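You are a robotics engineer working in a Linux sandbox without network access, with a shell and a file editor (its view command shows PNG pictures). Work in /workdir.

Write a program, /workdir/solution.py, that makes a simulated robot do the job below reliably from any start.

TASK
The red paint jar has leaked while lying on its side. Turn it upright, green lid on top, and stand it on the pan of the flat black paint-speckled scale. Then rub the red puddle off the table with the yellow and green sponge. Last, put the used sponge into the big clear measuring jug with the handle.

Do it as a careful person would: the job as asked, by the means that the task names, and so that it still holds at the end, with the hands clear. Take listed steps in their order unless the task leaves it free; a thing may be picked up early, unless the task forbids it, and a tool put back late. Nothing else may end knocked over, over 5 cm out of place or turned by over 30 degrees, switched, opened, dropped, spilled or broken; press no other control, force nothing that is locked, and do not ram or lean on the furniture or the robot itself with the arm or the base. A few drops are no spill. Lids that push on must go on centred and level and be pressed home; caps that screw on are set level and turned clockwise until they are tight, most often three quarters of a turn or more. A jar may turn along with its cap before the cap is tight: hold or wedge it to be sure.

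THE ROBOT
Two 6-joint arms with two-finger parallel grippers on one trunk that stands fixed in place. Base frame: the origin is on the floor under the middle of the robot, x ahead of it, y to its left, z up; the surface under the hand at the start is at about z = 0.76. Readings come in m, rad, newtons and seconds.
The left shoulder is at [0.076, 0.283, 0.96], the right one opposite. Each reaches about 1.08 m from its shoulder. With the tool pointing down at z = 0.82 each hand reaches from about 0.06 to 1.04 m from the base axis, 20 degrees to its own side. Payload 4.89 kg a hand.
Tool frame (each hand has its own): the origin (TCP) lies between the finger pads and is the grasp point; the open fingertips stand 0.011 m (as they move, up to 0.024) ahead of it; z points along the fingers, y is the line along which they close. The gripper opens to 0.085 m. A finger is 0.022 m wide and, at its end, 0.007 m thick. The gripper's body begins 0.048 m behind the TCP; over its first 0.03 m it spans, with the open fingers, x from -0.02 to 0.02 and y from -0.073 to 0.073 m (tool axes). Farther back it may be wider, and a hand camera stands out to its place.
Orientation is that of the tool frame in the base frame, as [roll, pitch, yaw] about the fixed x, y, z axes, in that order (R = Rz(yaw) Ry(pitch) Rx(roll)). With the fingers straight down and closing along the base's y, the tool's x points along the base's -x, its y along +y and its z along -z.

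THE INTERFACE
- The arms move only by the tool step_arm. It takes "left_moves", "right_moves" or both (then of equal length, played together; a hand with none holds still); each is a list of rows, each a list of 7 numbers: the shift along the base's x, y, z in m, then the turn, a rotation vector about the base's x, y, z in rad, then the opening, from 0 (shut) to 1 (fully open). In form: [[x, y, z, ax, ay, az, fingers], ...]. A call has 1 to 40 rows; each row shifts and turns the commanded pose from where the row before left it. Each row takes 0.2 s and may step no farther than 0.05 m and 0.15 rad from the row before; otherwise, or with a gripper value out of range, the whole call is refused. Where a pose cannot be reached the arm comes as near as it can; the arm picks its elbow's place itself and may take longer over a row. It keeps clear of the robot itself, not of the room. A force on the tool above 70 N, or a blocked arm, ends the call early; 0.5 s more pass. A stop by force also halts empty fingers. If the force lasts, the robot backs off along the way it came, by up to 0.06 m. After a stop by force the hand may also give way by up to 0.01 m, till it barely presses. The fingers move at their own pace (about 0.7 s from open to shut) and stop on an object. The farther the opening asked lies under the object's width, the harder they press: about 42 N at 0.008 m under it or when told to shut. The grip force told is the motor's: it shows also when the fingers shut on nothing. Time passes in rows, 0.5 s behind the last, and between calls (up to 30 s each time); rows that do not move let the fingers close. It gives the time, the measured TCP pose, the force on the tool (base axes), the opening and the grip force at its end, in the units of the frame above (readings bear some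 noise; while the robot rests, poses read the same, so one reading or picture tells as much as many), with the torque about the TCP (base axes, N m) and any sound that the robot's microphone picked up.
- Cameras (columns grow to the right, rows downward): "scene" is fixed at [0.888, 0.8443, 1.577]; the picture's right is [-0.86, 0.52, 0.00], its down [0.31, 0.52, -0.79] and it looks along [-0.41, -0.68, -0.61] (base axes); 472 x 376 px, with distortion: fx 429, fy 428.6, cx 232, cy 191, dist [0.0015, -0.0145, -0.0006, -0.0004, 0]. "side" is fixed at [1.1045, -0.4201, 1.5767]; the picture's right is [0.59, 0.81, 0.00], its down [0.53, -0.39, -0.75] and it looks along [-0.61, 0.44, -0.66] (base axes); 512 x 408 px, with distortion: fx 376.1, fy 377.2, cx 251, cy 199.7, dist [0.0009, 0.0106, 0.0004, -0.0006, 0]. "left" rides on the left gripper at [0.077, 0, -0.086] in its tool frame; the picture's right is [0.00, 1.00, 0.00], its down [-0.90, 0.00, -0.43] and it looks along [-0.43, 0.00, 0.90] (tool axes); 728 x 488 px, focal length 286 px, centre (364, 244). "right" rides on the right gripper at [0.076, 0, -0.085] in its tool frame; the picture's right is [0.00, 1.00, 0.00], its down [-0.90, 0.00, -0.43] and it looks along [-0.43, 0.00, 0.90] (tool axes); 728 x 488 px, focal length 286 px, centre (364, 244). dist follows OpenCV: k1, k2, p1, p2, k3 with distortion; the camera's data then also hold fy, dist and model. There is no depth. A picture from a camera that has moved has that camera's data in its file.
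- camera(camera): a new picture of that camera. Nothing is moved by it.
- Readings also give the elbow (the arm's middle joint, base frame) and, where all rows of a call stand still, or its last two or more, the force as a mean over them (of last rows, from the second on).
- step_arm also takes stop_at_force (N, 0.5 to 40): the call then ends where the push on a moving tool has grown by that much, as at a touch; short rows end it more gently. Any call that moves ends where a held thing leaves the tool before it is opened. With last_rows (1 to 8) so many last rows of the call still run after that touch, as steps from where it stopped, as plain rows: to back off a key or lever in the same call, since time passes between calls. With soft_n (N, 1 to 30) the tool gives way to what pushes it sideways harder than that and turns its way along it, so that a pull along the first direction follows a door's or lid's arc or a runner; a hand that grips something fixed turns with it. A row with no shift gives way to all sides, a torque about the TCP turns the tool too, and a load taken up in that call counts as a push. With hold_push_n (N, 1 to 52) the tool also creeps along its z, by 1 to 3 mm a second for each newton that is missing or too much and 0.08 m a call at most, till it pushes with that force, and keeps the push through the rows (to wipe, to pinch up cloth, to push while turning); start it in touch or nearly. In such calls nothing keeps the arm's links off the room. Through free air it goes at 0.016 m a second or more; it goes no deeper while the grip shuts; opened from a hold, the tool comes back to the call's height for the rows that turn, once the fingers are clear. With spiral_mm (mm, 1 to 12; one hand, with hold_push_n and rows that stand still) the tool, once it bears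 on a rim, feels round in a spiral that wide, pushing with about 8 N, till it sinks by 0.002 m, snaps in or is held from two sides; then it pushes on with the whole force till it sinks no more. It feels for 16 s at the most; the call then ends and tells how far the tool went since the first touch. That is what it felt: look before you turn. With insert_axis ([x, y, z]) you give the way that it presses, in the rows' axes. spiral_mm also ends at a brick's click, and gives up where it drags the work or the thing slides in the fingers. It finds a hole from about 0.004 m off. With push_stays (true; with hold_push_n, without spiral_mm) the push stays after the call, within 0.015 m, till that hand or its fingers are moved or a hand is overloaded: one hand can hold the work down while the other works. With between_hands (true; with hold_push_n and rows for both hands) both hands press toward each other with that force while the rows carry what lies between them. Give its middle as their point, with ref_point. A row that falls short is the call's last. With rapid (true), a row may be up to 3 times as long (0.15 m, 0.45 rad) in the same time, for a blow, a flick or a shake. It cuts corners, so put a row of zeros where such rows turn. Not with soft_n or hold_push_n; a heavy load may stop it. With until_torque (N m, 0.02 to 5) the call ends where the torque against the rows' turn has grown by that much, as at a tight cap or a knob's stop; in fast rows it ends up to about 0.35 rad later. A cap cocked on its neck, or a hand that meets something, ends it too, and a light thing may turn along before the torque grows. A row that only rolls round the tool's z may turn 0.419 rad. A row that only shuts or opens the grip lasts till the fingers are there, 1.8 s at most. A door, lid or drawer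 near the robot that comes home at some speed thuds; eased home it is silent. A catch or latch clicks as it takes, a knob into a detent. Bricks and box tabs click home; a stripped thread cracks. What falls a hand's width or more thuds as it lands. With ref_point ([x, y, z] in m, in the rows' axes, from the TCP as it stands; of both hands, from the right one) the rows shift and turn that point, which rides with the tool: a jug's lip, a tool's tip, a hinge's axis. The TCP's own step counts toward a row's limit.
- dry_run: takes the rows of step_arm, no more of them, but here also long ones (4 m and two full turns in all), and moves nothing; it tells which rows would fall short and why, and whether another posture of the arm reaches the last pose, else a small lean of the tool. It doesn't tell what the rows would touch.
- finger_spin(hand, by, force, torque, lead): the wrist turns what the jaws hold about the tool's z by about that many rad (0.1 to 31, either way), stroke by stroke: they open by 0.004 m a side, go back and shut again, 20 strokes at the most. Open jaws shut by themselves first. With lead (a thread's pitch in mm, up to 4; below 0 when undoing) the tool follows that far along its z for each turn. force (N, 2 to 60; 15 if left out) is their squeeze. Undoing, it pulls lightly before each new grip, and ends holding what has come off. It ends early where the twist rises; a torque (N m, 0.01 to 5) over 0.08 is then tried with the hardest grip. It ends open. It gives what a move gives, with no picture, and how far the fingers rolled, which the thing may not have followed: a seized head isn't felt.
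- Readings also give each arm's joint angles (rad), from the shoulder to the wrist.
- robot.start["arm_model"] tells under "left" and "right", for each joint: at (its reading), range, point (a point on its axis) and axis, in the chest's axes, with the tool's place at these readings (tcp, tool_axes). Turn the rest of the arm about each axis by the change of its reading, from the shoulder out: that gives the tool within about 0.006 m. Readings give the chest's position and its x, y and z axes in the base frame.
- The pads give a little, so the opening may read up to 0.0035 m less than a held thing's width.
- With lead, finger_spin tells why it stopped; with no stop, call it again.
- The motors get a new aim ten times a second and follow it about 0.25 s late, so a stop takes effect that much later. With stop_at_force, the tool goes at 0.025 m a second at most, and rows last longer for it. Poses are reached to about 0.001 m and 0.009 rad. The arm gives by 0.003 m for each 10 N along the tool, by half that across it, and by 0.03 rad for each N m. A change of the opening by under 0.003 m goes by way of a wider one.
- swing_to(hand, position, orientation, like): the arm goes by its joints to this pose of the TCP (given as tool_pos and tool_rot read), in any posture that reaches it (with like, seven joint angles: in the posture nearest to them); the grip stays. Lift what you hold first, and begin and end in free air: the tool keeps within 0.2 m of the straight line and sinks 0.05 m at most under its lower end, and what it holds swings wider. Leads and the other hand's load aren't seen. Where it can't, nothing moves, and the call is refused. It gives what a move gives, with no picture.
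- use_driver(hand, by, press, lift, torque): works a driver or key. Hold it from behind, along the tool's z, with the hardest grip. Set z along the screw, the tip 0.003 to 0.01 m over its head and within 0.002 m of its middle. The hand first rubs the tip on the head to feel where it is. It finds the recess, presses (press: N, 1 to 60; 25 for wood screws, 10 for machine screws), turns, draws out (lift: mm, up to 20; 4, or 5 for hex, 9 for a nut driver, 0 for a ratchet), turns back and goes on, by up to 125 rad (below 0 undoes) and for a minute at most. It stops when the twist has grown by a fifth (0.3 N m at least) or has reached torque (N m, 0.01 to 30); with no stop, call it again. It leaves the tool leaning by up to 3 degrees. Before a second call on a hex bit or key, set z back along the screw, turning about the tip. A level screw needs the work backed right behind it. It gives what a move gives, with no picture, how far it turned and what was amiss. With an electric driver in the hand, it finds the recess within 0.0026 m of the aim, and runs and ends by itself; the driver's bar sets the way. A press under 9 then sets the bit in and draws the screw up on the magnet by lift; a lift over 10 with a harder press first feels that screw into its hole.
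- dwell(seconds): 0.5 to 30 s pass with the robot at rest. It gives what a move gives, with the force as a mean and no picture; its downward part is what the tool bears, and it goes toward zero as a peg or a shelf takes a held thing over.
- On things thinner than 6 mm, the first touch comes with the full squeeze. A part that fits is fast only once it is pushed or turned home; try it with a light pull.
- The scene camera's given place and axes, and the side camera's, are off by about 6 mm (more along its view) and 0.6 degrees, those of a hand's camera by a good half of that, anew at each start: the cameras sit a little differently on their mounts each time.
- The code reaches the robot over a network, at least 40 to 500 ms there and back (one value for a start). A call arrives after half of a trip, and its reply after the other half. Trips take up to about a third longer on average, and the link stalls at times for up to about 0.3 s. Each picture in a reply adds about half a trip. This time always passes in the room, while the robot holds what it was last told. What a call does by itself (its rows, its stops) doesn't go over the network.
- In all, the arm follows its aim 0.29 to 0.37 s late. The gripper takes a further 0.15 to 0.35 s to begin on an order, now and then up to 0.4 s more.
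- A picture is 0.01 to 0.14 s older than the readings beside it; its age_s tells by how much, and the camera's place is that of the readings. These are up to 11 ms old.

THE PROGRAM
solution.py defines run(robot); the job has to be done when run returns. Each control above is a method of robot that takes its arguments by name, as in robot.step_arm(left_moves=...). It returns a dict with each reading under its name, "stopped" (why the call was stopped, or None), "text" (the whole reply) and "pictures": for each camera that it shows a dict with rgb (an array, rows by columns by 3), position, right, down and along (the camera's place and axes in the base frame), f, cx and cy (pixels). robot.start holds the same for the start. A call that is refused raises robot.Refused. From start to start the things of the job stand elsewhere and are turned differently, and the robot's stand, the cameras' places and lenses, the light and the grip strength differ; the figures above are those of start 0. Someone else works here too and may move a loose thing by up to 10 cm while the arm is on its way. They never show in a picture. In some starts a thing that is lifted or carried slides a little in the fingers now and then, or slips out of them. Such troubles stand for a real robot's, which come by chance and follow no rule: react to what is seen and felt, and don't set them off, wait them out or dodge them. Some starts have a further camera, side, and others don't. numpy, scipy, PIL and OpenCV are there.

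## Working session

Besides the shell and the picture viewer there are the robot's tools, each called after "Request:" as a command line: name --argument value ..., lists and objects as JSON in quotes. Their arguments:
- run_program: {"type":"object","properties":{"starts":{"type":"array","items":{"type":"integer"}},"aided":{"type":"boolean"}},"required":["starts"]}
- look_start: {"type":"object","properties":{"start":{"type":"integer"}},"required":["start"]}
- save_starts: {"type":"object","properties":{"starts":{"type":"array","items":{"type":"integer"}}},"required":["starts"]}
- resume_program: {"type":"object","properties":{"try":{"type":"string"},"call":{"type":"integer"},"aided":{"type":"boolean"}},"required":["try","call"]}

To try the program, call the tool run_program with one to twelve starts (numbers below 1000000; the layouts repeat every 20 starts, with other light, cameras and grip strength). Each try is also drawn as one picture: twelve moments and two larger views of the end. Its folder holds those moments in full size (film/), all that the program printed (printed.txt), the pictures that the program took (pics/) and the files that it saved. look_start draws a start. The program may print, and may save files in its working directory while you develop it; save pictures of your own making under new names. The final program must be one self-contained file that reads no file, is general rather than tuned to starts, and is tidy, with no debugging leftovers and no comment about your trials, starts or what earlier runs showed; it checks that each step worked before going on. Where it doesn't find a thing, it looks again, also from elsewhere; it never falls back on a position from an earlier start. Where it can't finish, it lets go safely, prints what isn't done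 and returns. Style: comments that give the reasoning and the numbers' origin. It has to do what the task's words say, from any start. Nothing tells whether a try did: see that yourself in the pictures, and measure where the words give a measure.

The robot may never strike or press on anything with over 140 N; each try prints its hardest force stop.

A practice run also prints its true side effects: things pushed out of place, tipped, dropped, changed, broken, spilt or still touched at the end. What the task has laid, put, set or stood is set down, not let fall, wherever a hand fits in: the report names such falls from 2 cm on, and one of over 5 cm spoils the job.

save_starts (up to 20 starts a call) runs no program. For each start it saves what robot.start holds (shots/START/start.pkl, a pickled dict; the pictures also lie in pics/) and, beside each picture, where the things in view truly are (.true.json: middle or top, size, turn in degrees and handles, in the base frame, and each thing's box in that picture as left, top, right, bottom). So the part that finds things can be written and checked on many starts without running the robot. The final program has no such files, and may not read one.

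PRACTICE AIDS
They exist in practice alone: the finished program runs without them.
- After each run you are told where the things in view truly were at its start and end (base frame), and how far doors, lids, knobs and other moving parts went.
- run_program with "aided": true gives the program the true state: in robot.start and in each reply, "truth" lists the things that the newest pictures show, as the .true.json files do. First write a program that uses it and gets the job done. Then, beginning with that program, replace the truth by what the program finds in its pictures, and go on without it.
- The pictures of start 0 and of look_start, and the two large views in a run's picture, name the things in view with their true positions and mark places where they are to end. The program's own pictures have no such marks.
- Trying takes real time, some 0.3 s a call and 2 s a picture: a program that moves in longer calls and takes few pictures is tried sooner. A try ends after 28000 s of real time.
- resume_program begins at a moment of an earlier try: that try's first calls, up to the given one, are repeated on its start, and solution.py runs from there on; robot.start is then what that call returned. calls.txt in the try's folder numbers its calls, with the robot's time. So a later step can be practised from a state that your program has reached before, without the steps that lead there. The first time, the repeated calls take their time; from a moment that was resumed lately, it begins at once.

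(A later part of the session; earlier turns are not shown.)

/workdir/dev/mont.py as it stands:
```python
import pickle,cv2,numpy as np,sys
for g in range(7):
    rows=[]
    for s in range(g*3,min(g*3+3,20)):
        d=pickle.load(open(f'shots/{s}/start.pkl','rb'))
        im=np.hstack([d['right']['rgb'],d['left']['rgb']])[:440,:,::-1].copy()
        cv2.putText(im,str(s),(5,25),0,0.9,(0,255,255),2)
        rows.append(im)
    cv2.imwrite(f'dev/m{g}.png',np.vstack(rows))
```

```bash
cd /workdir; sed -i "s/d\['right'\]/d['pictures']['right']/; s/d\['left'\]/d['pictures']['left']/" dev/mont.py; python3 dev/mont.py; python3 -c "
import pickle
for s in range(20):
    d=pickle.load(open(f'shots/{s}/start.pkl','rb'))
    print(s,{c:(p['rgb'].shape,round(p['f']),p['position'].round(2).tolist()) for c,p in d['pictures'].items()})
"
```

```text
0 {'scene': ((376, 472, 3), 429, [0.89, 0.84, 1.58]), 'right': ((488, 728, 3), 286, [0.49, -0.25, 1.27]), 'left': ((488, 728, 3), 286, [0.48, 0.34, 1.26]), 'side': ((408, 512, 3), 376, [1.1, -0.42, 1.58])}
1 {'scene': ((376, 472, 3), 439, [0.73, 0.66, 1.68]), 'right': ((488, 728, 3), 286, [0.44, -0.22, 1.2]), 'left': ((488, 728, 3), 286, [0.45, 0.19, 1.25]), 'side': ((408, 512, 3), 380, [1.17, -0.04, 1.68])}
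2 {'scene': ((376, 472, 3), 403, [0.73, 0.5, 1.72]), 'right': ((488, 728, 3), 286, [0.43, -0.23, 1.25]), 'left': ((488, 728, 3), 286, [0.36, 0.18, 1.31]), 'side': ((408, 512, 3), 357, [0.85, -0.46, 1.72])}
3 {'scene': ((376, 472, 3), 399, [0.95, 0.81, 1.48]), 'right': ((488, 728, 3), 286, [0.43, -0.24, 1.23]), 'left': ((488, 728, 3), 286, [0.42, 0.25, 1.29]), 'side': ((408, 512, 3), 386, [0.9, -0.59, 1.55])}
4 {'scene': ((376, 472, 3), 508, [0.88, 0.93, 1.87]), 'right': ((488, 728, 3), 286, [0.46, -0.17, 1.24]), 'left': ((488, 728, 3), 286, [0.43, 0.24, 1.22]), 'side': ((408, 512, 3), 345, [0.83, -0.42, 1.69])}
5 {'scene': ((376, 472, 3), 363, [1.18, -0.1, 1.67]), 'right': ((488, 728, 3), 286, [0.42, -0.25, 1.26]), 'left': ((488, 728, 3), 286, [0.45, 0.19, 1.27]), 'side': ((408, 512, 3), 409, [0.76, 0.69, 1.67])}
6 {'scene': ((376, 472, 3), 357, [1.26, -0.39, 1.48]), 'right': ((488, 728, 3), 286, [0.36, -0.18, 1.31]), 'left': ((488, 728, 3), 286, [0.38, 0.13, 1.31]), 'side': ((408, 512, 3), 443, [1.18, 0.44, 1.67])}
7 {'scene': ((376, 472, 3), 455, [0.57, 0.8, 1.5]), 'right': ((488, 728, 3), 286, [0.44, -0.22, 1.21]), 'left': ((488, 728, 3), 286, [0.37, 0.16, 1.3]), 'side': ((408, 512, 3), 383, [1.21, -0.26, 1.49])}
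8 {'scene': ((376, 472, 3), 420, [0.68, 0.62, 1.71]), 'right': ((488, 728, 3), 286, [0.43, -0.23, 1.23]), 'left': ((488, 728, 3), 286, [0.38, 0.14, 1.28]), 'side': ((408, 512, 3), 374, [0.77, -0.5, 1.71])}
9 {'scene': ((376, 472, 3), 446, [0.19, 0.8, 1.44]), 'right': ((488, 728, 3), 286, [0.45, -0.2, 1.21]), 'left': ((488, 728, 3), 286, [0.45, 0.2, 1.27]), 'side': ((408, 512, 3), 398, [1.24, -0.37, 1.44])}
10 {'scene': ((376, 472, 3), 382, [0.84, -0.62, 1.54]), 'right': ((488, 728, 3), 286, [0.42, -0.27, 1.22]), 'left': ((488, 728, 3), 286, [0.45, 0.18, 1.27]), 'side': ((408, 512, 3), 472, [1.42, 0.01, 1.47])}
11 {'scene': ((376, 472, 3), 342, [0.95, -0.63, 1.53]), 'right': ((488, 728, 3), 286, [0.43, -0.23, 1.3]), 'left': ((488, 728, 3), 286, [0.43, 0.23, 1.27]), 'side': ((408, 512, 3), 458, [1.33, 0.16, 1.62])}
12 {'scene': ((376, 472, 3), 342, [0.97, -0.46, 1.64]), 'right': ((488, 728, 3), 286, [0.45, -0.2, 1.26]), 'left': ((488, 728, 3), 286, [0.42, 0.26, 1.3]), 'side': ((408, 512, 3), 462, [0.79, 0.69, 1.65])}
13 {'scene': ((376, 472, 3), 401, [1.11, 0.15, 1.74]), 'right': ((488, 728, 3), 286, [0.53, -0.23, 1.22]), 'left': ((488, 728, 3), 286, [0.41, 0.27, 1.24]), 'side': ((408, 512, 3), 553, [1.12, 0.7, 1.99])}
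14 {'scene': ((376, 472, 3), 371, [0.98, -0.66, 1.47]), 'right': ((488, 728, 3), 286, [0.41, -0.28, 1.27]), 'left': ((488, 728, 3), 286, [0.44, 0.22, 1.27]), 'side': ((408, 512, 3), 553, [1.56, 0.56, 1.64])}
15 {'scene': ((376, 472, 3), 434, [0.76, 0.97, 1.46]), 'right': ((488, 728, 3), 286, [0.38, -0.14, 1.28]), 'left': ((488, 728, 3), 286, [0.5, 0.29, 1.23]), 'side': ((408, 512, 3), 377, [0.75, -0.59, 1.58])}
16 {'scene': ((376, 472, 3), 320, [1.06, -0.37, 1.58]), 'right': ((488, 728, 3), 286, [0.38, -0.14, 1.3]), 'left': ((488, 728, 3), 286, [0.44, 0.21, 1.28]), 'side': ((408, 512, 3), 458, [1.22, 0.44, 1.51])}
17 {'scene': ((376, 472, 3), 336, [0.81, -0.53, 1.73]), 'right': ((488, 728, 3), 286, [0.44, -0.23, 1.24]), 'left': ((488, 728, 3), 286, [0.44, 0.21, 1.25]), 'side': ((408, 512, 3), 487, [1.15, 0.38, 1.73])}
18 {'scene': ((376, 472, 3), 386, [1.0, 0.64, 1.66]), 'right': ((488, 728, 3), 286, [0.41, -0.28, 1.31]), 'left': ((488, 728, 3), 286, [0.37, 0.15, 1.29]), 'side': ((408, 512, 3), 373, [1.17, -0.12, 1.66])}
19 {'scene': ((376, 472, 3), 335, [0.94, -0.48, 1.62]), 'right': ((488, 728, 3), 286, [0.46, -0.3, 1.28]), 'left': ((488, 728, 3), 286, [0.44, 0.22, 1.21]), 'side': ((408, 512, 3), 451, [1.1, 0.17, 1.72])}
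```

View /workdir/dev/m0.png

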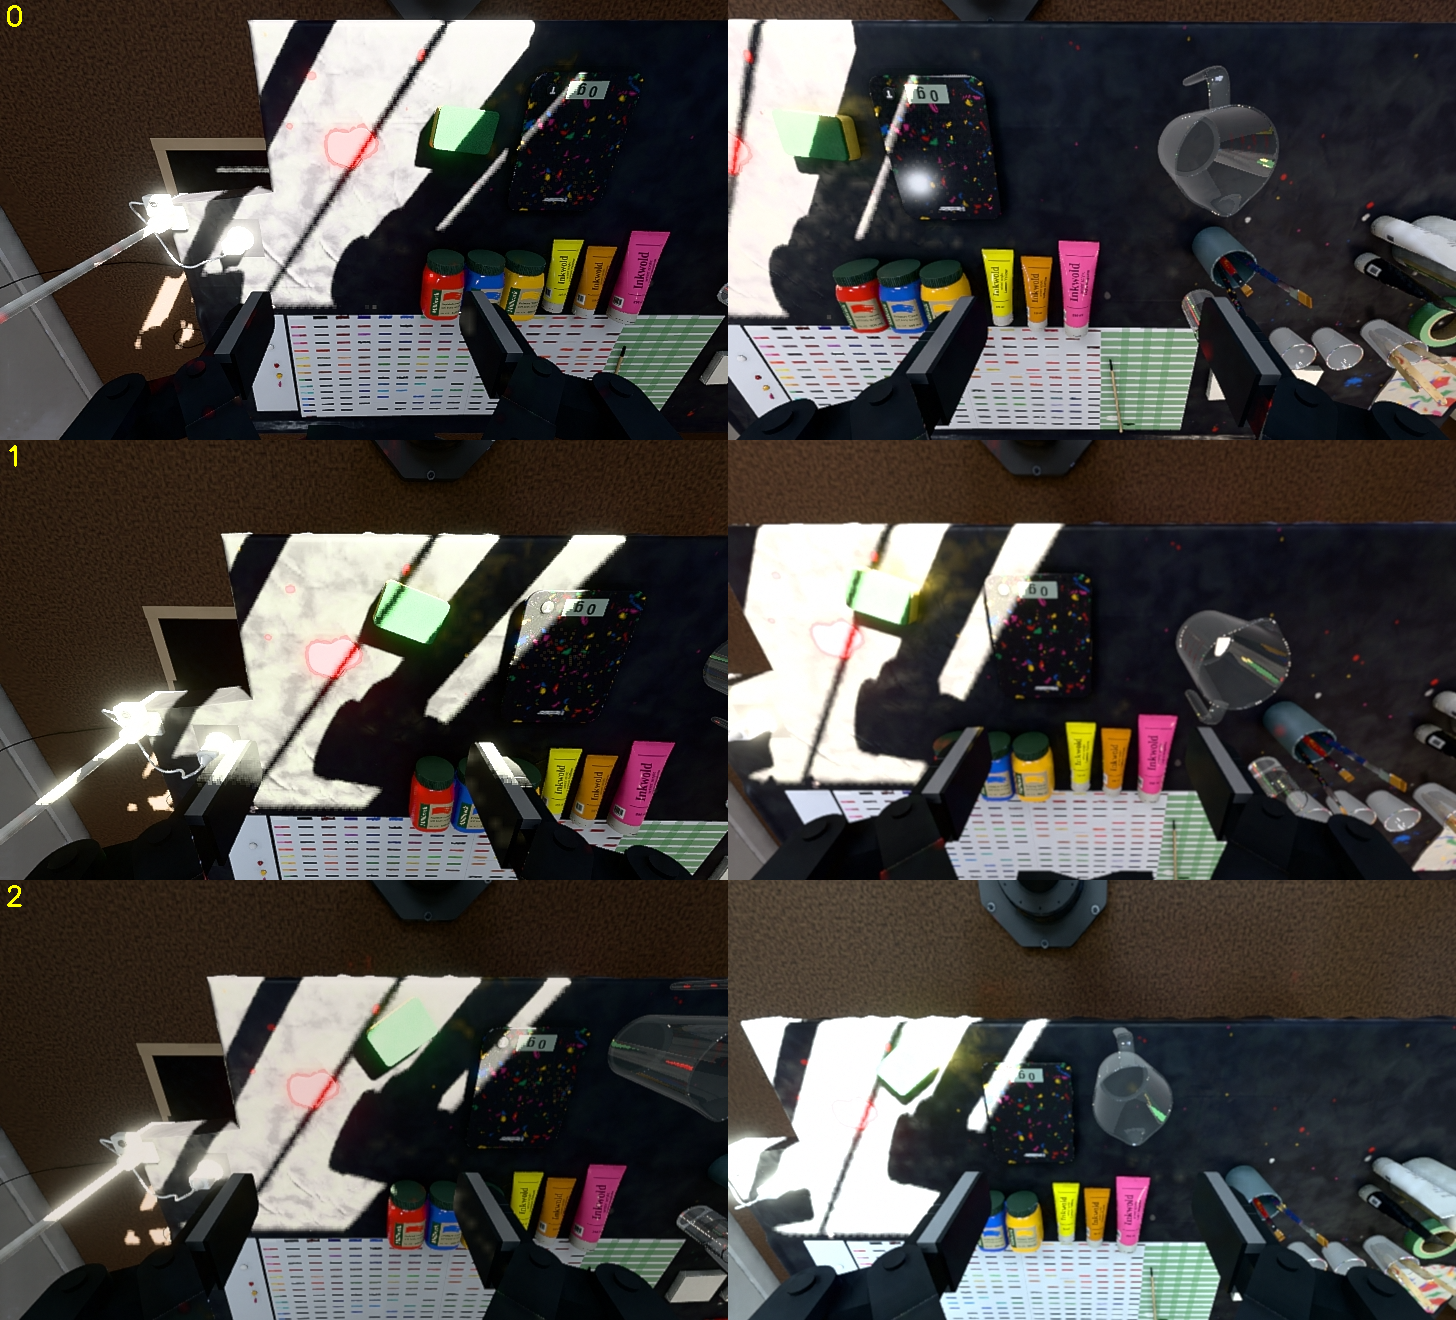

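View /workdir/dev/m1.png

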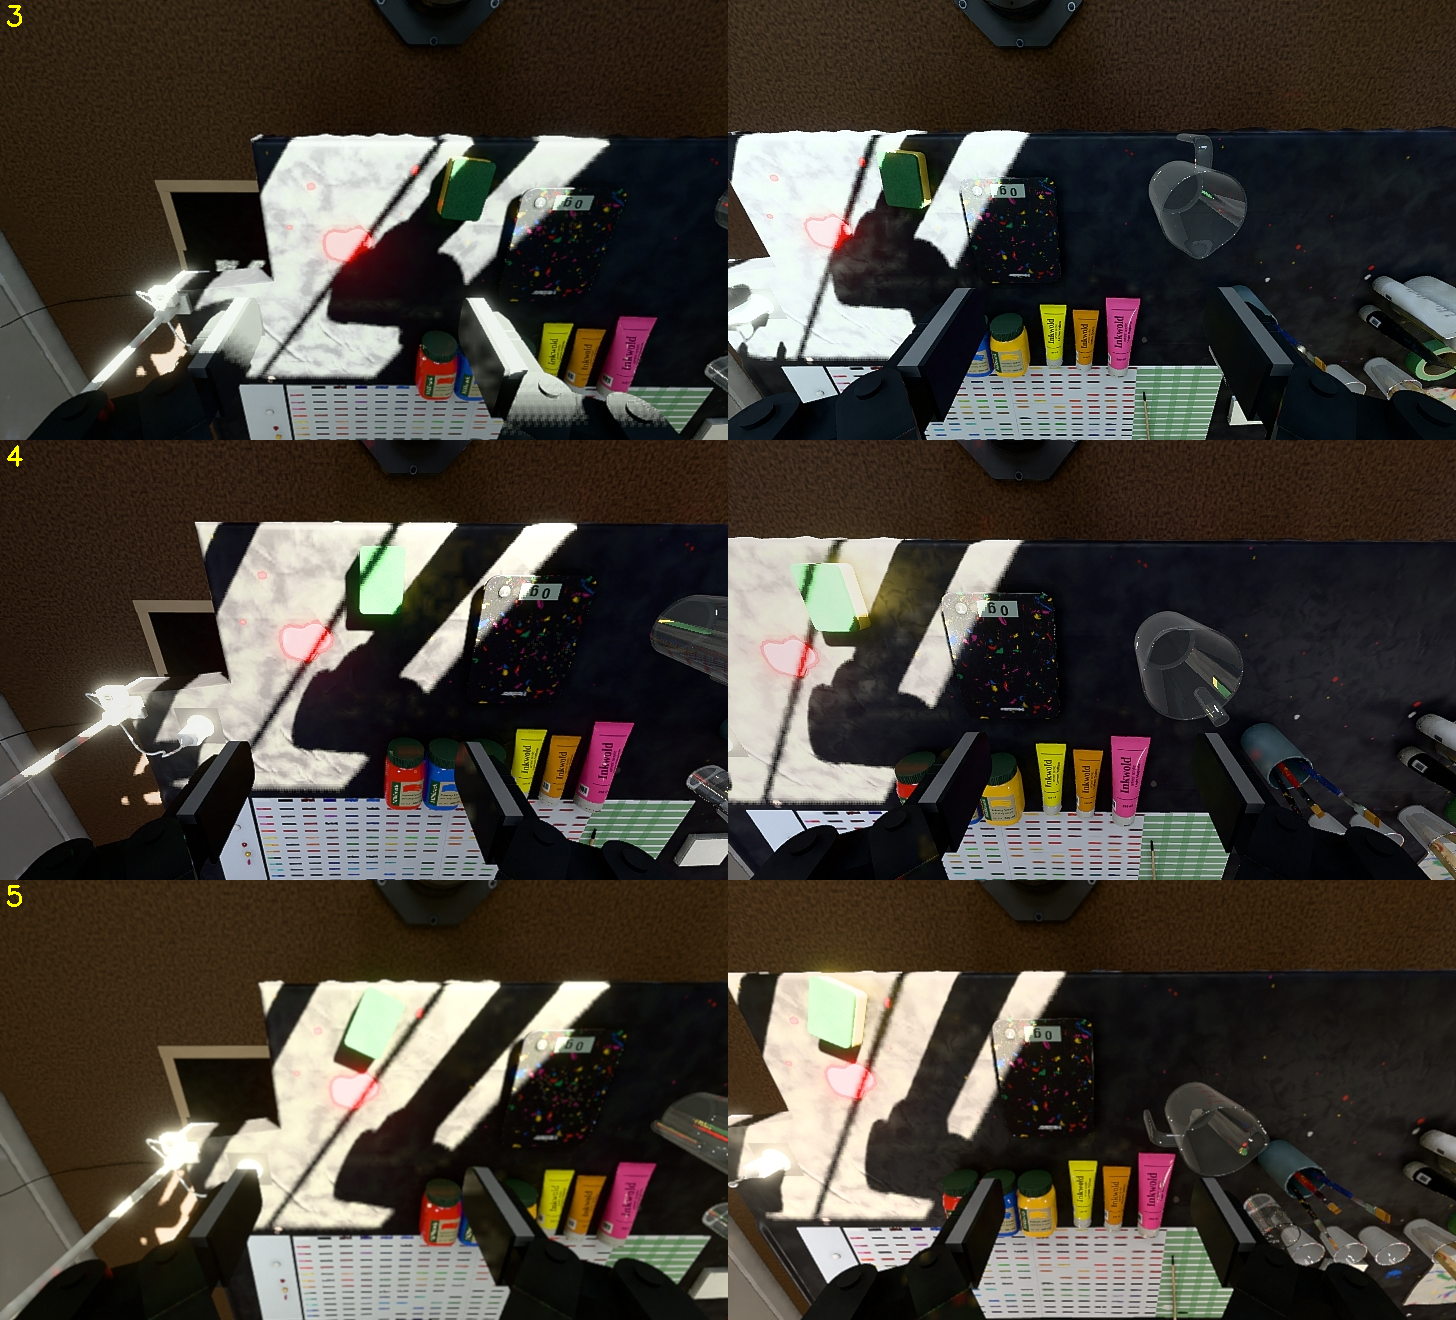

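View /workdir/dev/m2.png

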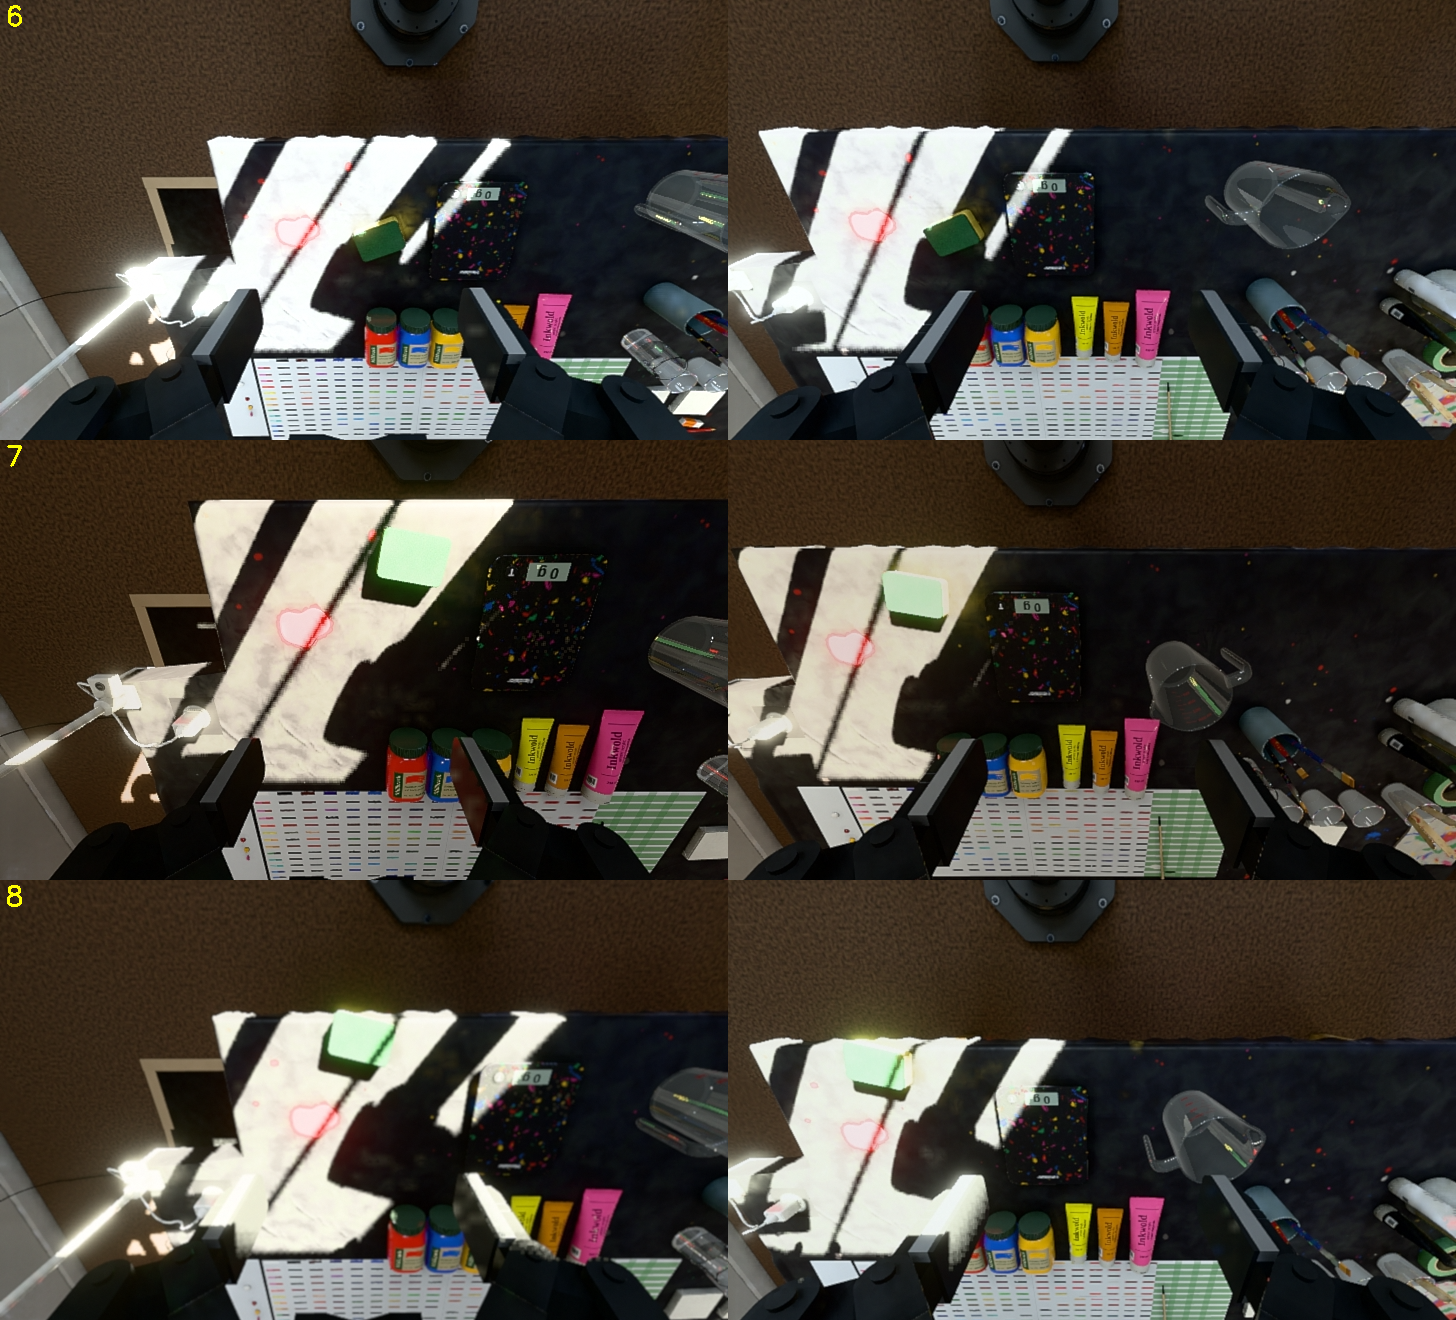

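View /workdir/dev/m5.png

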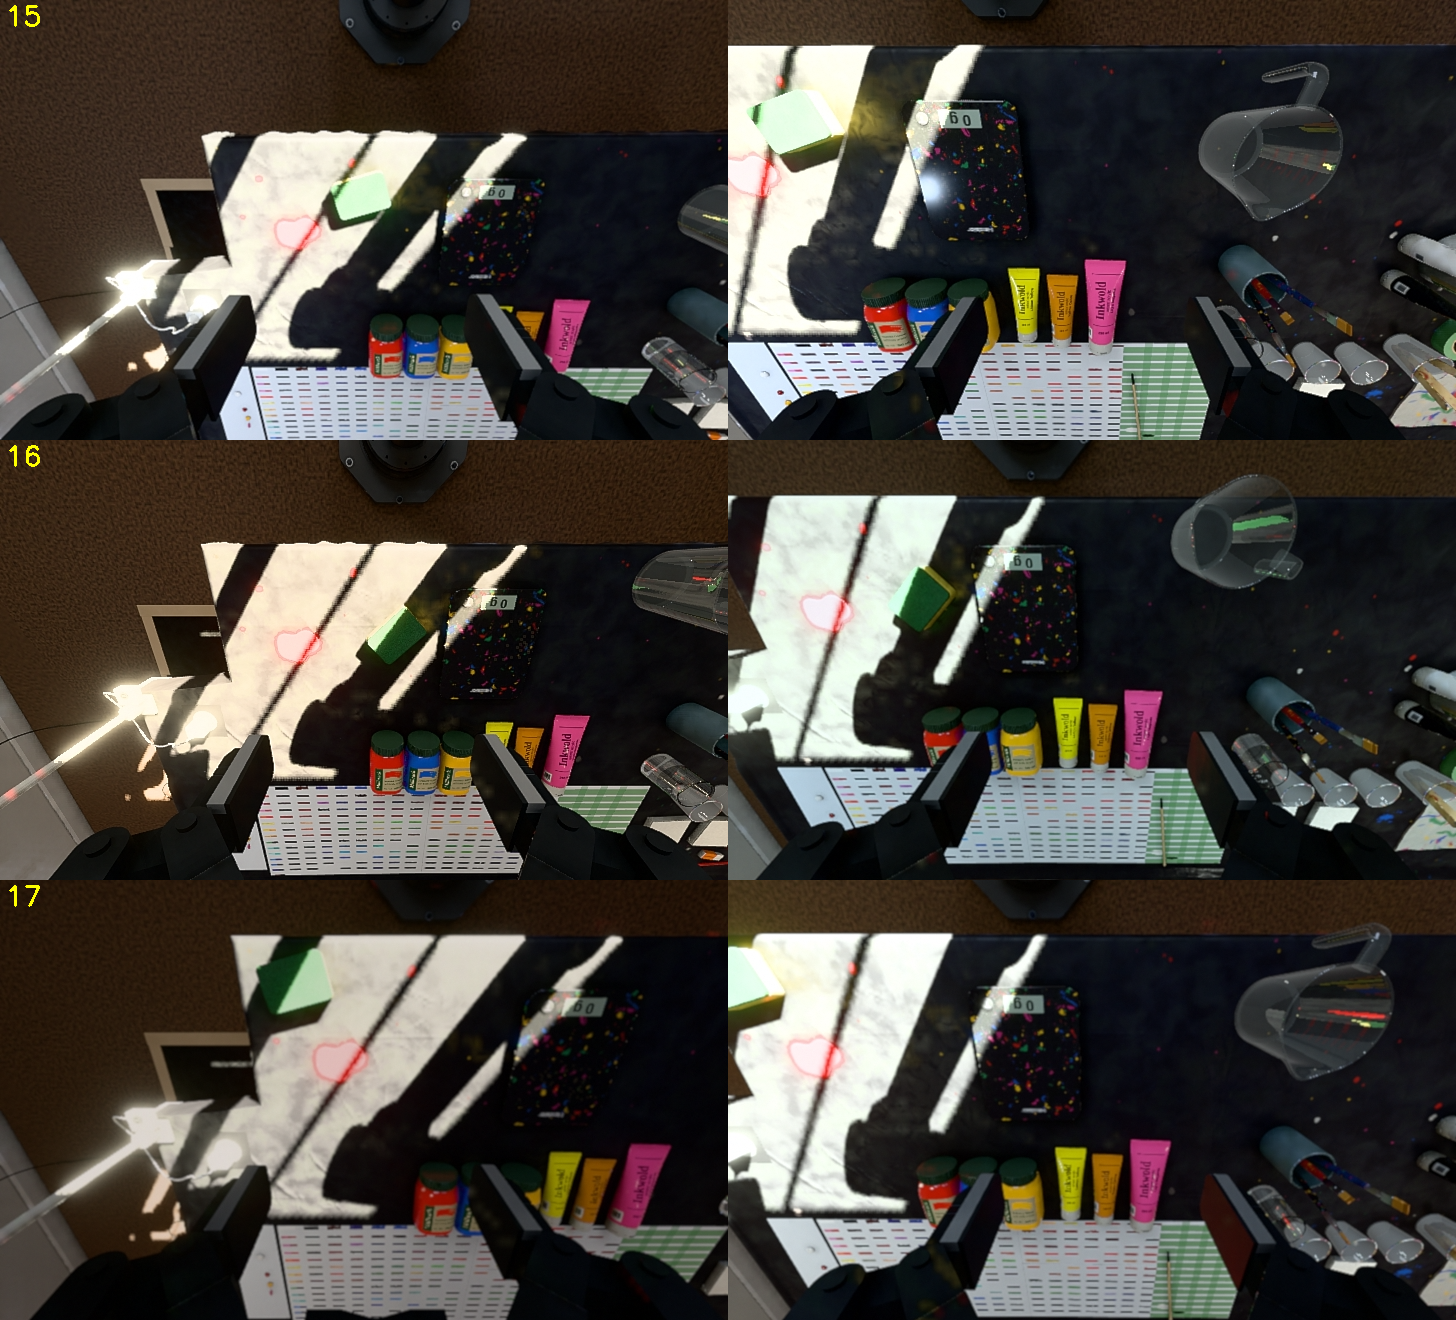

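```bash
cd /workdir; cat > dev/kin.py <<'E'
import numpy as np, pickle
from scipy.spatial.transform import Rotation as Rot
class Arm:
    def __init__(s, st, side):
        m=st['arm_model'][side]
        s.idx=[0,1,3,4,5,6]
        s.at=np.array(m['at'])[s.idx]; s.rng=np.array(m['range'])[s.idx]
        s.pt=np.array(m['point'])[s.idx]+[0,0,0.96]; s.ax=np.array(m['axis'])[s.idx]
        s.ax/=np.linalg.norm(s.ax,axis=1)[:,None]
        s.tcp=np.array(m['tcp'])+[0,0,0.96]; s.R=np.array(m['tool_axes']).T
    def fk(s,q):
        R=np.eye(3);t=np.zeros(3);P=[];A=[]
        for i in range(6):
            P.append(R@s.pt[i]+t);A.append(R@s.ax[i])
            Ri=Rot.from_rotvec(s.ax[i]*(q[i]-s.at[i])).as_matrix()
            t=R@(s.pt[i]-Ri@s.pt[i])+t;R=R@Ri
        return R@s.tcp+t,R@s.R,np.array(P),np.array(A)
    def ik(s,p,R,q,it=60):
        q=q.copy()
        for _ in range(it):
            pp,RR,P,A=s.fk(q)
            e=np.r_[p-pp,0.3*Rot.from_matrix(R@RR.T).as_rotvec()]
            if np.linalg.norm(e)<1e-4:break
            J=np.vstack([np.cross(A,pp-P).T,0.3*A.T])
            d=J.T@np.linalg.solve(J@J.T+1e-4*np.eye(6),e)
            d*=min(1,0.3/np.abs(d).max())
            q=np.clip(q+d,s.rng[:,0],s.rng[:,1])
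        return q,np.linalg.norm(e)
    def go(s,q,p,R,n=20):
        p0,R0,_,_=s.fk(q); rv=Rot.from_matrix(R@R0.T).as_rotvec(); w=0
        for k in range(1,n+1):
            q,e=s.ik(p0+(p-p0)*k/n,Rot.from_rotvec(rv*k/n).as_matrix()@R0,q); w=max(w,e)
        return q,w
DOWN=np.diag([-1.,1,-1])
def Ry(a):return Rot.from_euler('y',a,degrees=True).as_matrix()
def Rz(a):return Rot.from_euler('z',a,degrees=True).as_matrix()
def Rx(a):return Rot.from_euler('x',a,degrees=True).as_matrix()
E
cat > dev/k1.py <<'E'
from kin import *
np.set_printoptions(precision=2,suppress=True)
st=pickle.load(open('../shots/0/start.pkl','rb'))
L=Arm(st,'left');Rr=Arm(st,'right')
for nm,a in(('R',Rr),('L',L)):
  for jar in ([0.813,-0.089,0.80],[0.913,-0.139,0.80],[0.913,-0.039,0.8]):
    for tilt in (0,30,45,60,75):
        q,e=a.go(a.at,np.array(jar),Ry(-tilt)@DOWN)
        pan=np.array(jar)+[-0.245,0.189,0.06]
        q2,e2=a.go(q,pan+[0,0,0.03],Ry(90-tilt)@DOWN)
        q3,e3=a.go(q2,pan,Rz(-60 if nm=='R' else 60)@Ry(90-tilt)@DOWN)
        q4,e4=a.go(q2,pan,Rz(60 if nm=='R' else -60)@Ry(90-tilt)@DOWN)
        print(nm,jar,tilt,q,round(e,3),'|',q2,round(e2,3),'|',round(e3,3),round(e4,3))
for p in ([0.55,-0.25,0.78],[0.65,-0.3,0.78],[0.70,-0.35,0.78],[0.43,-0.33,0.78]):
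    print('L',p,L.go(L.at,np.array(p),DOWN))
for p in ([0.54,0.516,0.85],[0.696,0.447,0.85],[0.51,0.23,0.85]):
    print('R',p,Rr.go(Rr.at,np.array(p),DOWN))
E
cd dev; python3 k1.py
```

```text
R [0.813, -0.089, 0.8] 0 [0.25 0.98 1.   1.98 1.57 0.25] 0.0 | [ 0.38  1.95  0.03 -1.15  1.01 -0.  ] 0.724 | 0.131 0.467
R [0.813, -0.089, 0.8] 30 [0.29 0.88 1.45 2.83 1.72 0.26] 0.0 | [ 0.39  1.95  0.03 -1.15  1.05  0.26] 0.65 | 0.341 0.634
R [0.813, -0.089, 0.8] 45 [0.32 0.94 1.54 3.24 1.79 0.23] 0.0 | [0.5  1.1  0.54 0.92 1.23 0.37] 0.0 | 0.0 0.716
R [0.813, -0.089, 0.8] 60 [0.33 1.05 1.55 3.62 1.86 0.17] 0.0 | [0.53 0.9  0.88 1.32 1.32 0.47] 0.0 | 0.0 0.0
R [0.813, -0.089, 0.8] 75 [0.35 1.2  1.47 3.96 1.91 0.09] 0.0 | [0.56 0.75 1.14 1.67 1.43 0.55] 0.0 | 0.0 0.0
R [0.913, -0.139, 0.8] 0 [0.17 1.23 0.49 1.72 1.57 0.17] 0.0 | [ 0.27  1.95  0.03 -1.15  1.08  0.01] 0.851 | 0.35 0.471
R [0.913, -0.139, 0.8] 30 [0.19 1.02 1.15 2.69 1.67 0.17] 0.0 | [ 0.26  1.95  0.03 -1.15  1.11  0.21] 0.767 | 0.811 0.645
R [0.913, -0.139, 0.8] 45 [0.21 1.05 1.28 3.1  1.72 0.15] 0.0 | [ 0.29  1.95  0.03 -1.15  1.17  0.3 ] 0.747 | 0.887 0.731
R [0.913, -0.139, 0.8] 60 [0.22 1.14 1.3  3.48 1.76 0.11] 0.0 | [0.42 1.09 0.51 1.11 1.37 0.37] 0.0 | 0.0 0.0
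R [0.913, -0.139, 0.8] 75 [0.23 1.28 1.22 3.81 1.79 0.06] 0.0 | [0.45 0.88 0.9  1.55 1.46 0.43] 0.0 | 0.0 0.0
R [0.913, -0.039, 0.8] 0 [0.28 1.56 0.03 1.37 1.57 0.28] 0.108 | [ 0.35  1.95  0.03 -1.15  0.94 -0.01] 0.834 | 0.384 0.49
R [0.913, -0.039, 0.8] 30 [0.32 1.11 0.95 2.57 1.73 0.28] 0.0 | [ 0.34  1.95  0.03 -1.15  0.98  0.26] 0.85 | 0.879 0.654
R [0.913, -0.039, 0.8] 45 [0.34 1.13 1.09 2.98 1.81 0.24] 0.0 | [ 0.35  1.95  0.03 -1.15  1.04  0.37] 0.834 | 0.935 0.738
R [0.913, -0.039, 0.8] 60 [0.35 1.22 1.11 3.35 1.88 0.18] 0.0 | [ 0.43  1.95  0.03 -1.15  1.21  0.49] 0.821 | 0.918 0.818
R [0.913, -0.039, 0.8] 75 [0.37 1.36 1.02 3.67 1.92 0.1 ] 0.0 | [0.55 1.11 0.47 1.36 1.43 0.54] 0.0 | 0.0 0.0
L [0.813, -0.089, 0.8] 0 [0.45 1.29 0.37 1.66 1.57 0.45] 0.0 | [ 0.18  1.95  0.03 -1.15  1.3   0.02] 0.697 | 0.085 0.466
L [0.813, -0.089, 0.8] 30 [0.51 1.07 1.03 2.57 1.82 0.45] 0.0 | [0.25 0.95 0.9  0.82 1.36 0.13] 0.0 | 0.0 0.0
L [0.813, -0.089, 0.8] 45 [0.54 1.1  1.14 2.95 1.95 0.4 ] 0.0 | [0.26 0.78 1.14 1.15 1.39 0.19] 0.0 | 0.0 0.0
L [0.813, -0.089, 0.8] 60 [0.57 1.2  1.15 3.32 2.06 0.31] 0.0 | [0.28 0.62 1.37 1.48 1.43 0.24] 0.0 | 0.0 0.0
L [0.813, -0.089, 0.8] 75 [0.59 1.35 1.03 3.64 2.14 0.17] 0.0 | [0.3  0.49 1.58 1.82 1.49 0.29] 0.0 | 0.0 0.0
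L [0.913, -0.139, 0.8] 0 [ 0.44  0.79  2.14 -1.15  1.56  0.45] 0.876 | [ 0.19  1.95  0.03 -1.15  1.22  0.02] 0.477 | 0.329 0.462
L [0.913, -0.139, 0.8] 30 [0.51 1.6  0.03 2.   1.81 0.45] 0.074 | [ 0.18  1.95  0.03 -1.15  1.25  0.17] 0.757 | 0.76 0.646
L [0.913, -0.139, 0.8] 45 [0.53 1.43 0.44 2.58 1.94 0.4 ] 0.0 | [0.29 1.15 0.43 0.81 1.37 0.21] 0.0 | 0.0 0.0
L [0.913, -0.139, 0.8] 60 [0.56 1.5  0.47 2.94 2.05 0.3 ] 0.0 | [0.31 0.9  0.86 1.26 1.42 0.27] 0.0 | 0.0 0.0
L [0.913, -0.139, 0.8] 75 [0.57 1.76 0.1  3.12 2.12 0.17] 0.0 | [0.33 0.74 1.16 1.65 1.49 0.32] 0.0 | 0.0 0.0
L [0.913, -0.039, 0.8] 0 [0.35 1.68 0.03 1.15 1.57 0.35] 0.329 | [ 0.09  1.95  0.03 -1.15  1.37  0.03] 0.737 | 0.365 0.46
L [0.913, -0.039, 0.8] 30 [0.4  1.22 0.72 2.43 1.77 0.35] 0.0 | [0.16 1.29 0.23 0.48 1.43 0.08] 0.0 | 0.0 0.654
L [0.913, -0.039, 0.8] 45 [0.43 1.23 0.88 2.84 1.87 0.31] 0.0 | [0.17 0.99 0.74 0.95 1.45 0.12] 0.0 | 0.0 0.0
L [0.913, -0.039, 0.8] 60 [0.45 1.31 0.9  3.21 1.96 0.24] 0.0 | [0.18 0.79 1.06 1.34 1.48 0.16] 0.0 | 0.0 0.0
L [0.913, -0.039, 0.8] 75 [0.46 1.45 0.78 3.52 2.02 0.13] 0.0 | [0.2  0.64 1.33 1.71 1.52 0.19] 0.0 | 0.0 0.0
L [0.55, -0.25, 0.78] (array([0.78, 1.02, 0.98, 1.99, 1.57, 0.78]), np.float64(1.4615475062161497e-05))
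L [0.65, -0.3, 0.78] (array([0.74, 1.54, 0.03, 1.44, 1.57, 0.74]), np.float64(0.08319670051743547))
L [0.7, -0.35, 0.78] (array([ 0.72,  1.95,  0.03, -0.55,  1.56,  0.75]), np.float64(0.8642116761454564))
L [0.43, -0.33, 0.78] (array([0.95, 1.03, 0.94, 1.98, 1.57, 0.95]), np.float64(2.219955377592888e-05))
R [0.54, 0.516, 0.85] (array([ 0.97,  0.75,  2.12, -1.15,  1.57,  0.96]), np.float64(0.9021543686744633))
R [0.696, 0.447, 0.85] (array([ 0.81,  0.79,  2.06, -1.15,  1.57,  0.8 ]), np.float64(0.9093401051898471))
R [0.51, 0.23, 0.85] (array([0.79, 0.84, 1.12, 1.97, 1.57, 0.79]), np.float64(5.272844293931999e-06))
```

```bash
cd /workdir; cat > dev/base.py <<'E'
import numpy as np, cv2, pickle
from scipy.spatial.transform import Rotation as Rot
np.set_printoptions(precision=4,suppress=True)
DOWN=np.diag([-1.,1,-1])
def Ry(a):return Rot.from_euler('y',a,degrees=True).as_matrix()
def Rz(a):return Rot.from_euler('z',a,degrees=True).as_matrix()
def Rx(a):return Rot.from_euler('x',a,degrees=True).as_matrix()
class B:
    def __init__(s,robot):
        s.r=robot;s.last=robot.start;s.g={h:min(1,robot.start[h+'_gripper_width']/0.085) for h in('left','right')};s.n=0
    def pose(s,h):
        return np.array(s.last[h+'_tool_pos']),Rot.from_euler('xyz',s.last[h+'_tool_rot']).as_matrix()
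    def show(s,h,tag=''):
        l=s.last
        print(tag,'t',l['t'],h,l[h+'_tool_pos'],l[h+'_tool_rot'],'F',l[h+'_ft_force'],'T',l[h+'_ft_torque'],'w',l[h+'_gripper_width'],l[h+'_gripper_force'],'stop',l['stopped'],list(l.get('pictures',{})))
    def go(s,h,p=None,R=None,g=None,step=0.04,turn=0.12,tag='',**k):
        p0,R0=s.pose(h)
        p=p0 if p is None else np.array(p,float);R=R0 if R is None else R
        if g is not None:s.g[h]=g
        rv=Rot.from_matrix(R@R0.T).as_rotvec();d=p-p0
        n=int(max(1,np.ceil(np.linalg.norm(d)/step),np.ceil(np.linalg.norm(rv)/turn)))
        rows=[[*map(float,d/n),*map(float,rv/n),s.g[h]]]*n
        while rows:
            s.last=s.r.step_arm(**{h+'_moves':rows[:40]},**k);rows=rows[40:]
            if s.last['stopped']:break
        s.show(h,tag)
        return s.last
    def rows(s,h,rows,tag='',**k):
        s.last=s.r.step_arm(**{h+'_moves':[[float(x) for x in r] for r in rows]},**k);s.g[h]=rows[-1][6];s.show(h,tag);return s.last
    def grip(s,h,g):
        return s.rows(h,[[0,0,0,0,0,0,g]]*3,'grip')
    def pic(s,c,name):
        r=s.r.camera(camera=c);p=r['pictures'][c]
        pickle.dump({**p,'truth':r.get('truth'),'read':{k:v for k,v in s.last.items() if k!='pictures'}},open(name+'.pkl','wb'))
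        cv2.imwrite(name+'.png',p['rgb'][...,::-1]);return p
E
cat dev/base.py > solution.py; cat >> solution.py <<'E'
def run(robot):
    b=B(robot)
    print(robot.start.get('truth'))
    r=b.go('right',[0.80,-0.10,0.95],DOWN)
    print(r['text']); print(r.keys())
    b.pic('right','jar_a')
    b.go('right',[0.80,-0.07,0.87],DOWN); b.pic('right','jar_b')
    b.go('right',[0.66,-0.07,0.95],Ry(-30)@DOWN); b.pic('right','jar_c')
    b.go('right',[0.78,-0.07,1.0],Ry(25)@DOWN); b.pic('right','jar_d')
    b.go('right',[0.62,-0.22,1.0],Ry(25)@DOWN); b.pic('right','puddle_a')
    b.go('left',[0.52,0.498,1.10],Ry(25)@DOWN); b.pic('left','jug_a')
    b.go('left',[0.54,0.498,1.0],DOWN); b.pic('left','jug_b')
    b.go('left',[0.62,0.1,1.0],Ry(25)@DOWN); b.pic('left','scale_a')
    # gripper shape
    b.go('left',[0.55,0.12,1.10],Rz(90)@DOWN)
    b.go('right',[0.55,-0.15,1.1],DOWN)
    b.go('right',[0.55,-0.13,1.15],Rx(65)@Rz(90)@DOWN)
    for g in (1,0.65,0.3,0):
        b.grip('left',g); b.pic('right','grip%d'%(g*100))
    b.pic('side','side');b.pic('scene','scene')
E
```

```text
(no output)
```

Request:
run_program --starts '[0]' --aided true

```text
start 0: the program ran to its end; ended at 36 s after 29 calls; force stops 0; side effects: none; picture: runs/002_start0/film.png
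truly, at the start (base frame, m): red paint jar middle [0.813, -0.088, 0.796], turned 90.0 degrees; paint scale pan top [0.568, 0.1, 0.778], turned -90.0 degrees; sponge middle [0.522, -0.084, 0.776]; measuring jug middle [0.524, 0.498, 0.832], turned -166.0 degrees; narrow flat brush middle [0.696, 0.548, 0.865], turned -40.0 degrees; wide flat brush middle [0.705, 0.598, 0.865], turned -160.0 degrees; detail brush middle [0.744, 0.565, 0.865], turned 80.0 degrees
truly, at the end (base frame, m): red paint jar middle [0.813, -0.088, 0.796], turned 90.0 degrees; paint scale pan top [0.568, 0.1, 0.778], turned -90.0 degrees; sponge middle [0.522, -0.084, 0.776]; measuring jug middle [0.524, 0.498, 0.832], turned -166.0 degrees; paint scale middle [0.55, 0.1, 0.769], turned -90.0 degrees; paint scale tare button middle [0.464, 0.045, 0.779], slid to -0.0 (shut 0.0, open 0.002); paint jar lid middle [0.76, 0.065, 0.796], turned 90.0 degrees; paint jar lid middle [0.759, -0.011, 0.796], turned 90.0 degrees; paint jar lid middle [0.757, -0.089, 0.796], turned 90.0 degrees; yellow paint jar middle [0.815, 0.065, 0.796], turned 90.0 degrees; lemon paint tube middle [0.8, 0.162, 0.773], turned -91.0 degrees; blue paint jar middle [0.814, -0.011, 0.796], turned 90.0 degrees; ochre paint tube middle [0.815, 0.233, 0.773], turned -92.0 degrees
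truly, parts that move: lemon tube lid turns from 0 (shut) to 150 (open) degrees: -0 at the start, -0 to -0 on the way, -0 at the end; ochre tube lid turns from 0 (shut) to 150 (open) degrees: -0 at the start, -0 to -0 on the way, -0 at the end; paint scale tare button slides from 0 (shut) to 2 (open) mm: -0 at the start, -0 to -0 on the way, -0 at the end; clamp lamp key slides from 0 (shut) to 2 (open) mm: -0 at the start, -0 to -0 on the way, -0 at the end
 0.0, 0.93, 1.73, 1.571, 0.232]
right_elbow: [0.3551, -0.3444, 1.2584]
right joints allow a turn about the tool's z of: [2.793, -3.142]
chest position: [-0.0001, 0.0001, 0.96]
chest axes: [[1.0, 0.0001, 0.0002], [-0.0001, 1.0, 0.0], [-0.0002, 0.0, 1.0]]
dict_keys(['stopped', 'text', 't', 'left_tool_pos', 'left_tool_rot', 'left_ft_force', 'left_ft_torque', 'left_gripper_width', 'left_gripper_force', 'left_joint angles', 'left_elbow', 'right_tool_pos', 'right_tool_rot', 'right_ft_force', 'right_ft_torque', 'right_gripper_width', 'right_gripper_force', 'right_joint angles', 'right_elbow', "right joints allow a turn about the tool's z of", 'chest position', 'chest axes', 'truth', 'pictures'])
 t 4.1 right [0.8004, -0.0667, 0.8704] [-3.14, 0.0, -3.14] F [0.2, 0.0, 0.4] T [0.02, 0.01, 0.03] w 0.0853 0.0 stop None []
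 t 6.8 right [0.662, -0.0668, 0.9469] [-3.142, 0.525, -3.141] F [-0.8, 0.0, 0.0] T [0.01, 0.0, -0.04] w 0.0853 0.0 stop None []
 t 9.4 right [0.7684, -0.0696, 0.9974] [3.138, -0.351, -3.141] F [-0.4, 0.0, 0.2] T [0.0, -0.01, 0.02] w 0.0853 0.0 stop None []
 t 11.5 right [0.6168, -0.2228, 0.9976] [3.14, -0.44, 3.138] F [-0.4, -0.2, -0.1] T [-0.01, -0.01, -0.02] w 0.0853 0.0 stop None []
 t 13.4 left [0.5183, 0.4977, 1.1] [-3.136, -0.436, -3.14] F [-0.4, -1.0, 0.3] T [0.03, -0.03, -0.02] w 0.085 0.0 stop None []
 t 15.0 left [0.5411, 0.4958, 0.9985] [3.138, -0.002, -3.138] F [-0.5, 0.3, 0.5] T [-0.01, -0.01, 0.0] w 0.085 0.0 stop None []
 t 18.1 left [0.6199, 0.1037, 0.9998] [3.138, -0.43, 3.136] F [0.4, -0.1, 0.6] T [-0.02, 0.02, 0.01] w 0.085 0.1 stop None []
 t 21.8 left [0.5502, 0.1189, 1.1011] [-3.136, 0.0, -1.567] F [0.6, -0.1, 0.3] T [0.02, -0.02, -0.04] w 0.085 0.0 stop None []
 t 23.2 right [0.5494, -0.1515, 1.1007] [-3.141, 0.006, 3.14] F [0.7, 0.3, 0.0] T [0.03, 0.02, 0.02] w 0.0853 0.0 stop None []
 t 28.1 right [0.5518, -0.1287, 1.1525] [-3.14, 1.131, -1.571] F [-0.6, 0.1, 0.2] T [0.02, 0.03, -0.02] w 0.0853 0.1 stop None []
grip t 29.3 left [0.5503, 0.119, 1.1011] [-3.137, 0.0, -1.571] F [0.2, -0.3, -0.2] T [-0.03, 0.03, -0.01] w 0.085 0.0 stop None []
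grip t 31.2 left [0.5503, 0.119, 1.1011] [-3.137, 0.0, -1.571] F [0.2, -0.5, -0.1] T [-0.01, -0.01, -0.03] w 0.055 0.0 stop None []
grip t 33.4 left [0.5503, 0.119, 1.1011] [-3.137, 0.0, -1.571] F [-0.6, -0.5, -0.2] T [-0.02, 0.01, 0.01] w 0.025 0.1 stop None []
grip t 35.2 left [0.5503, 0.119, 1.1011] [-3.137, 0.0, -1.571] F [-1.2, 0.0, -0.1] T [-0.03, 0.02, -0.02] w 0.0 30.5 stop None []
```

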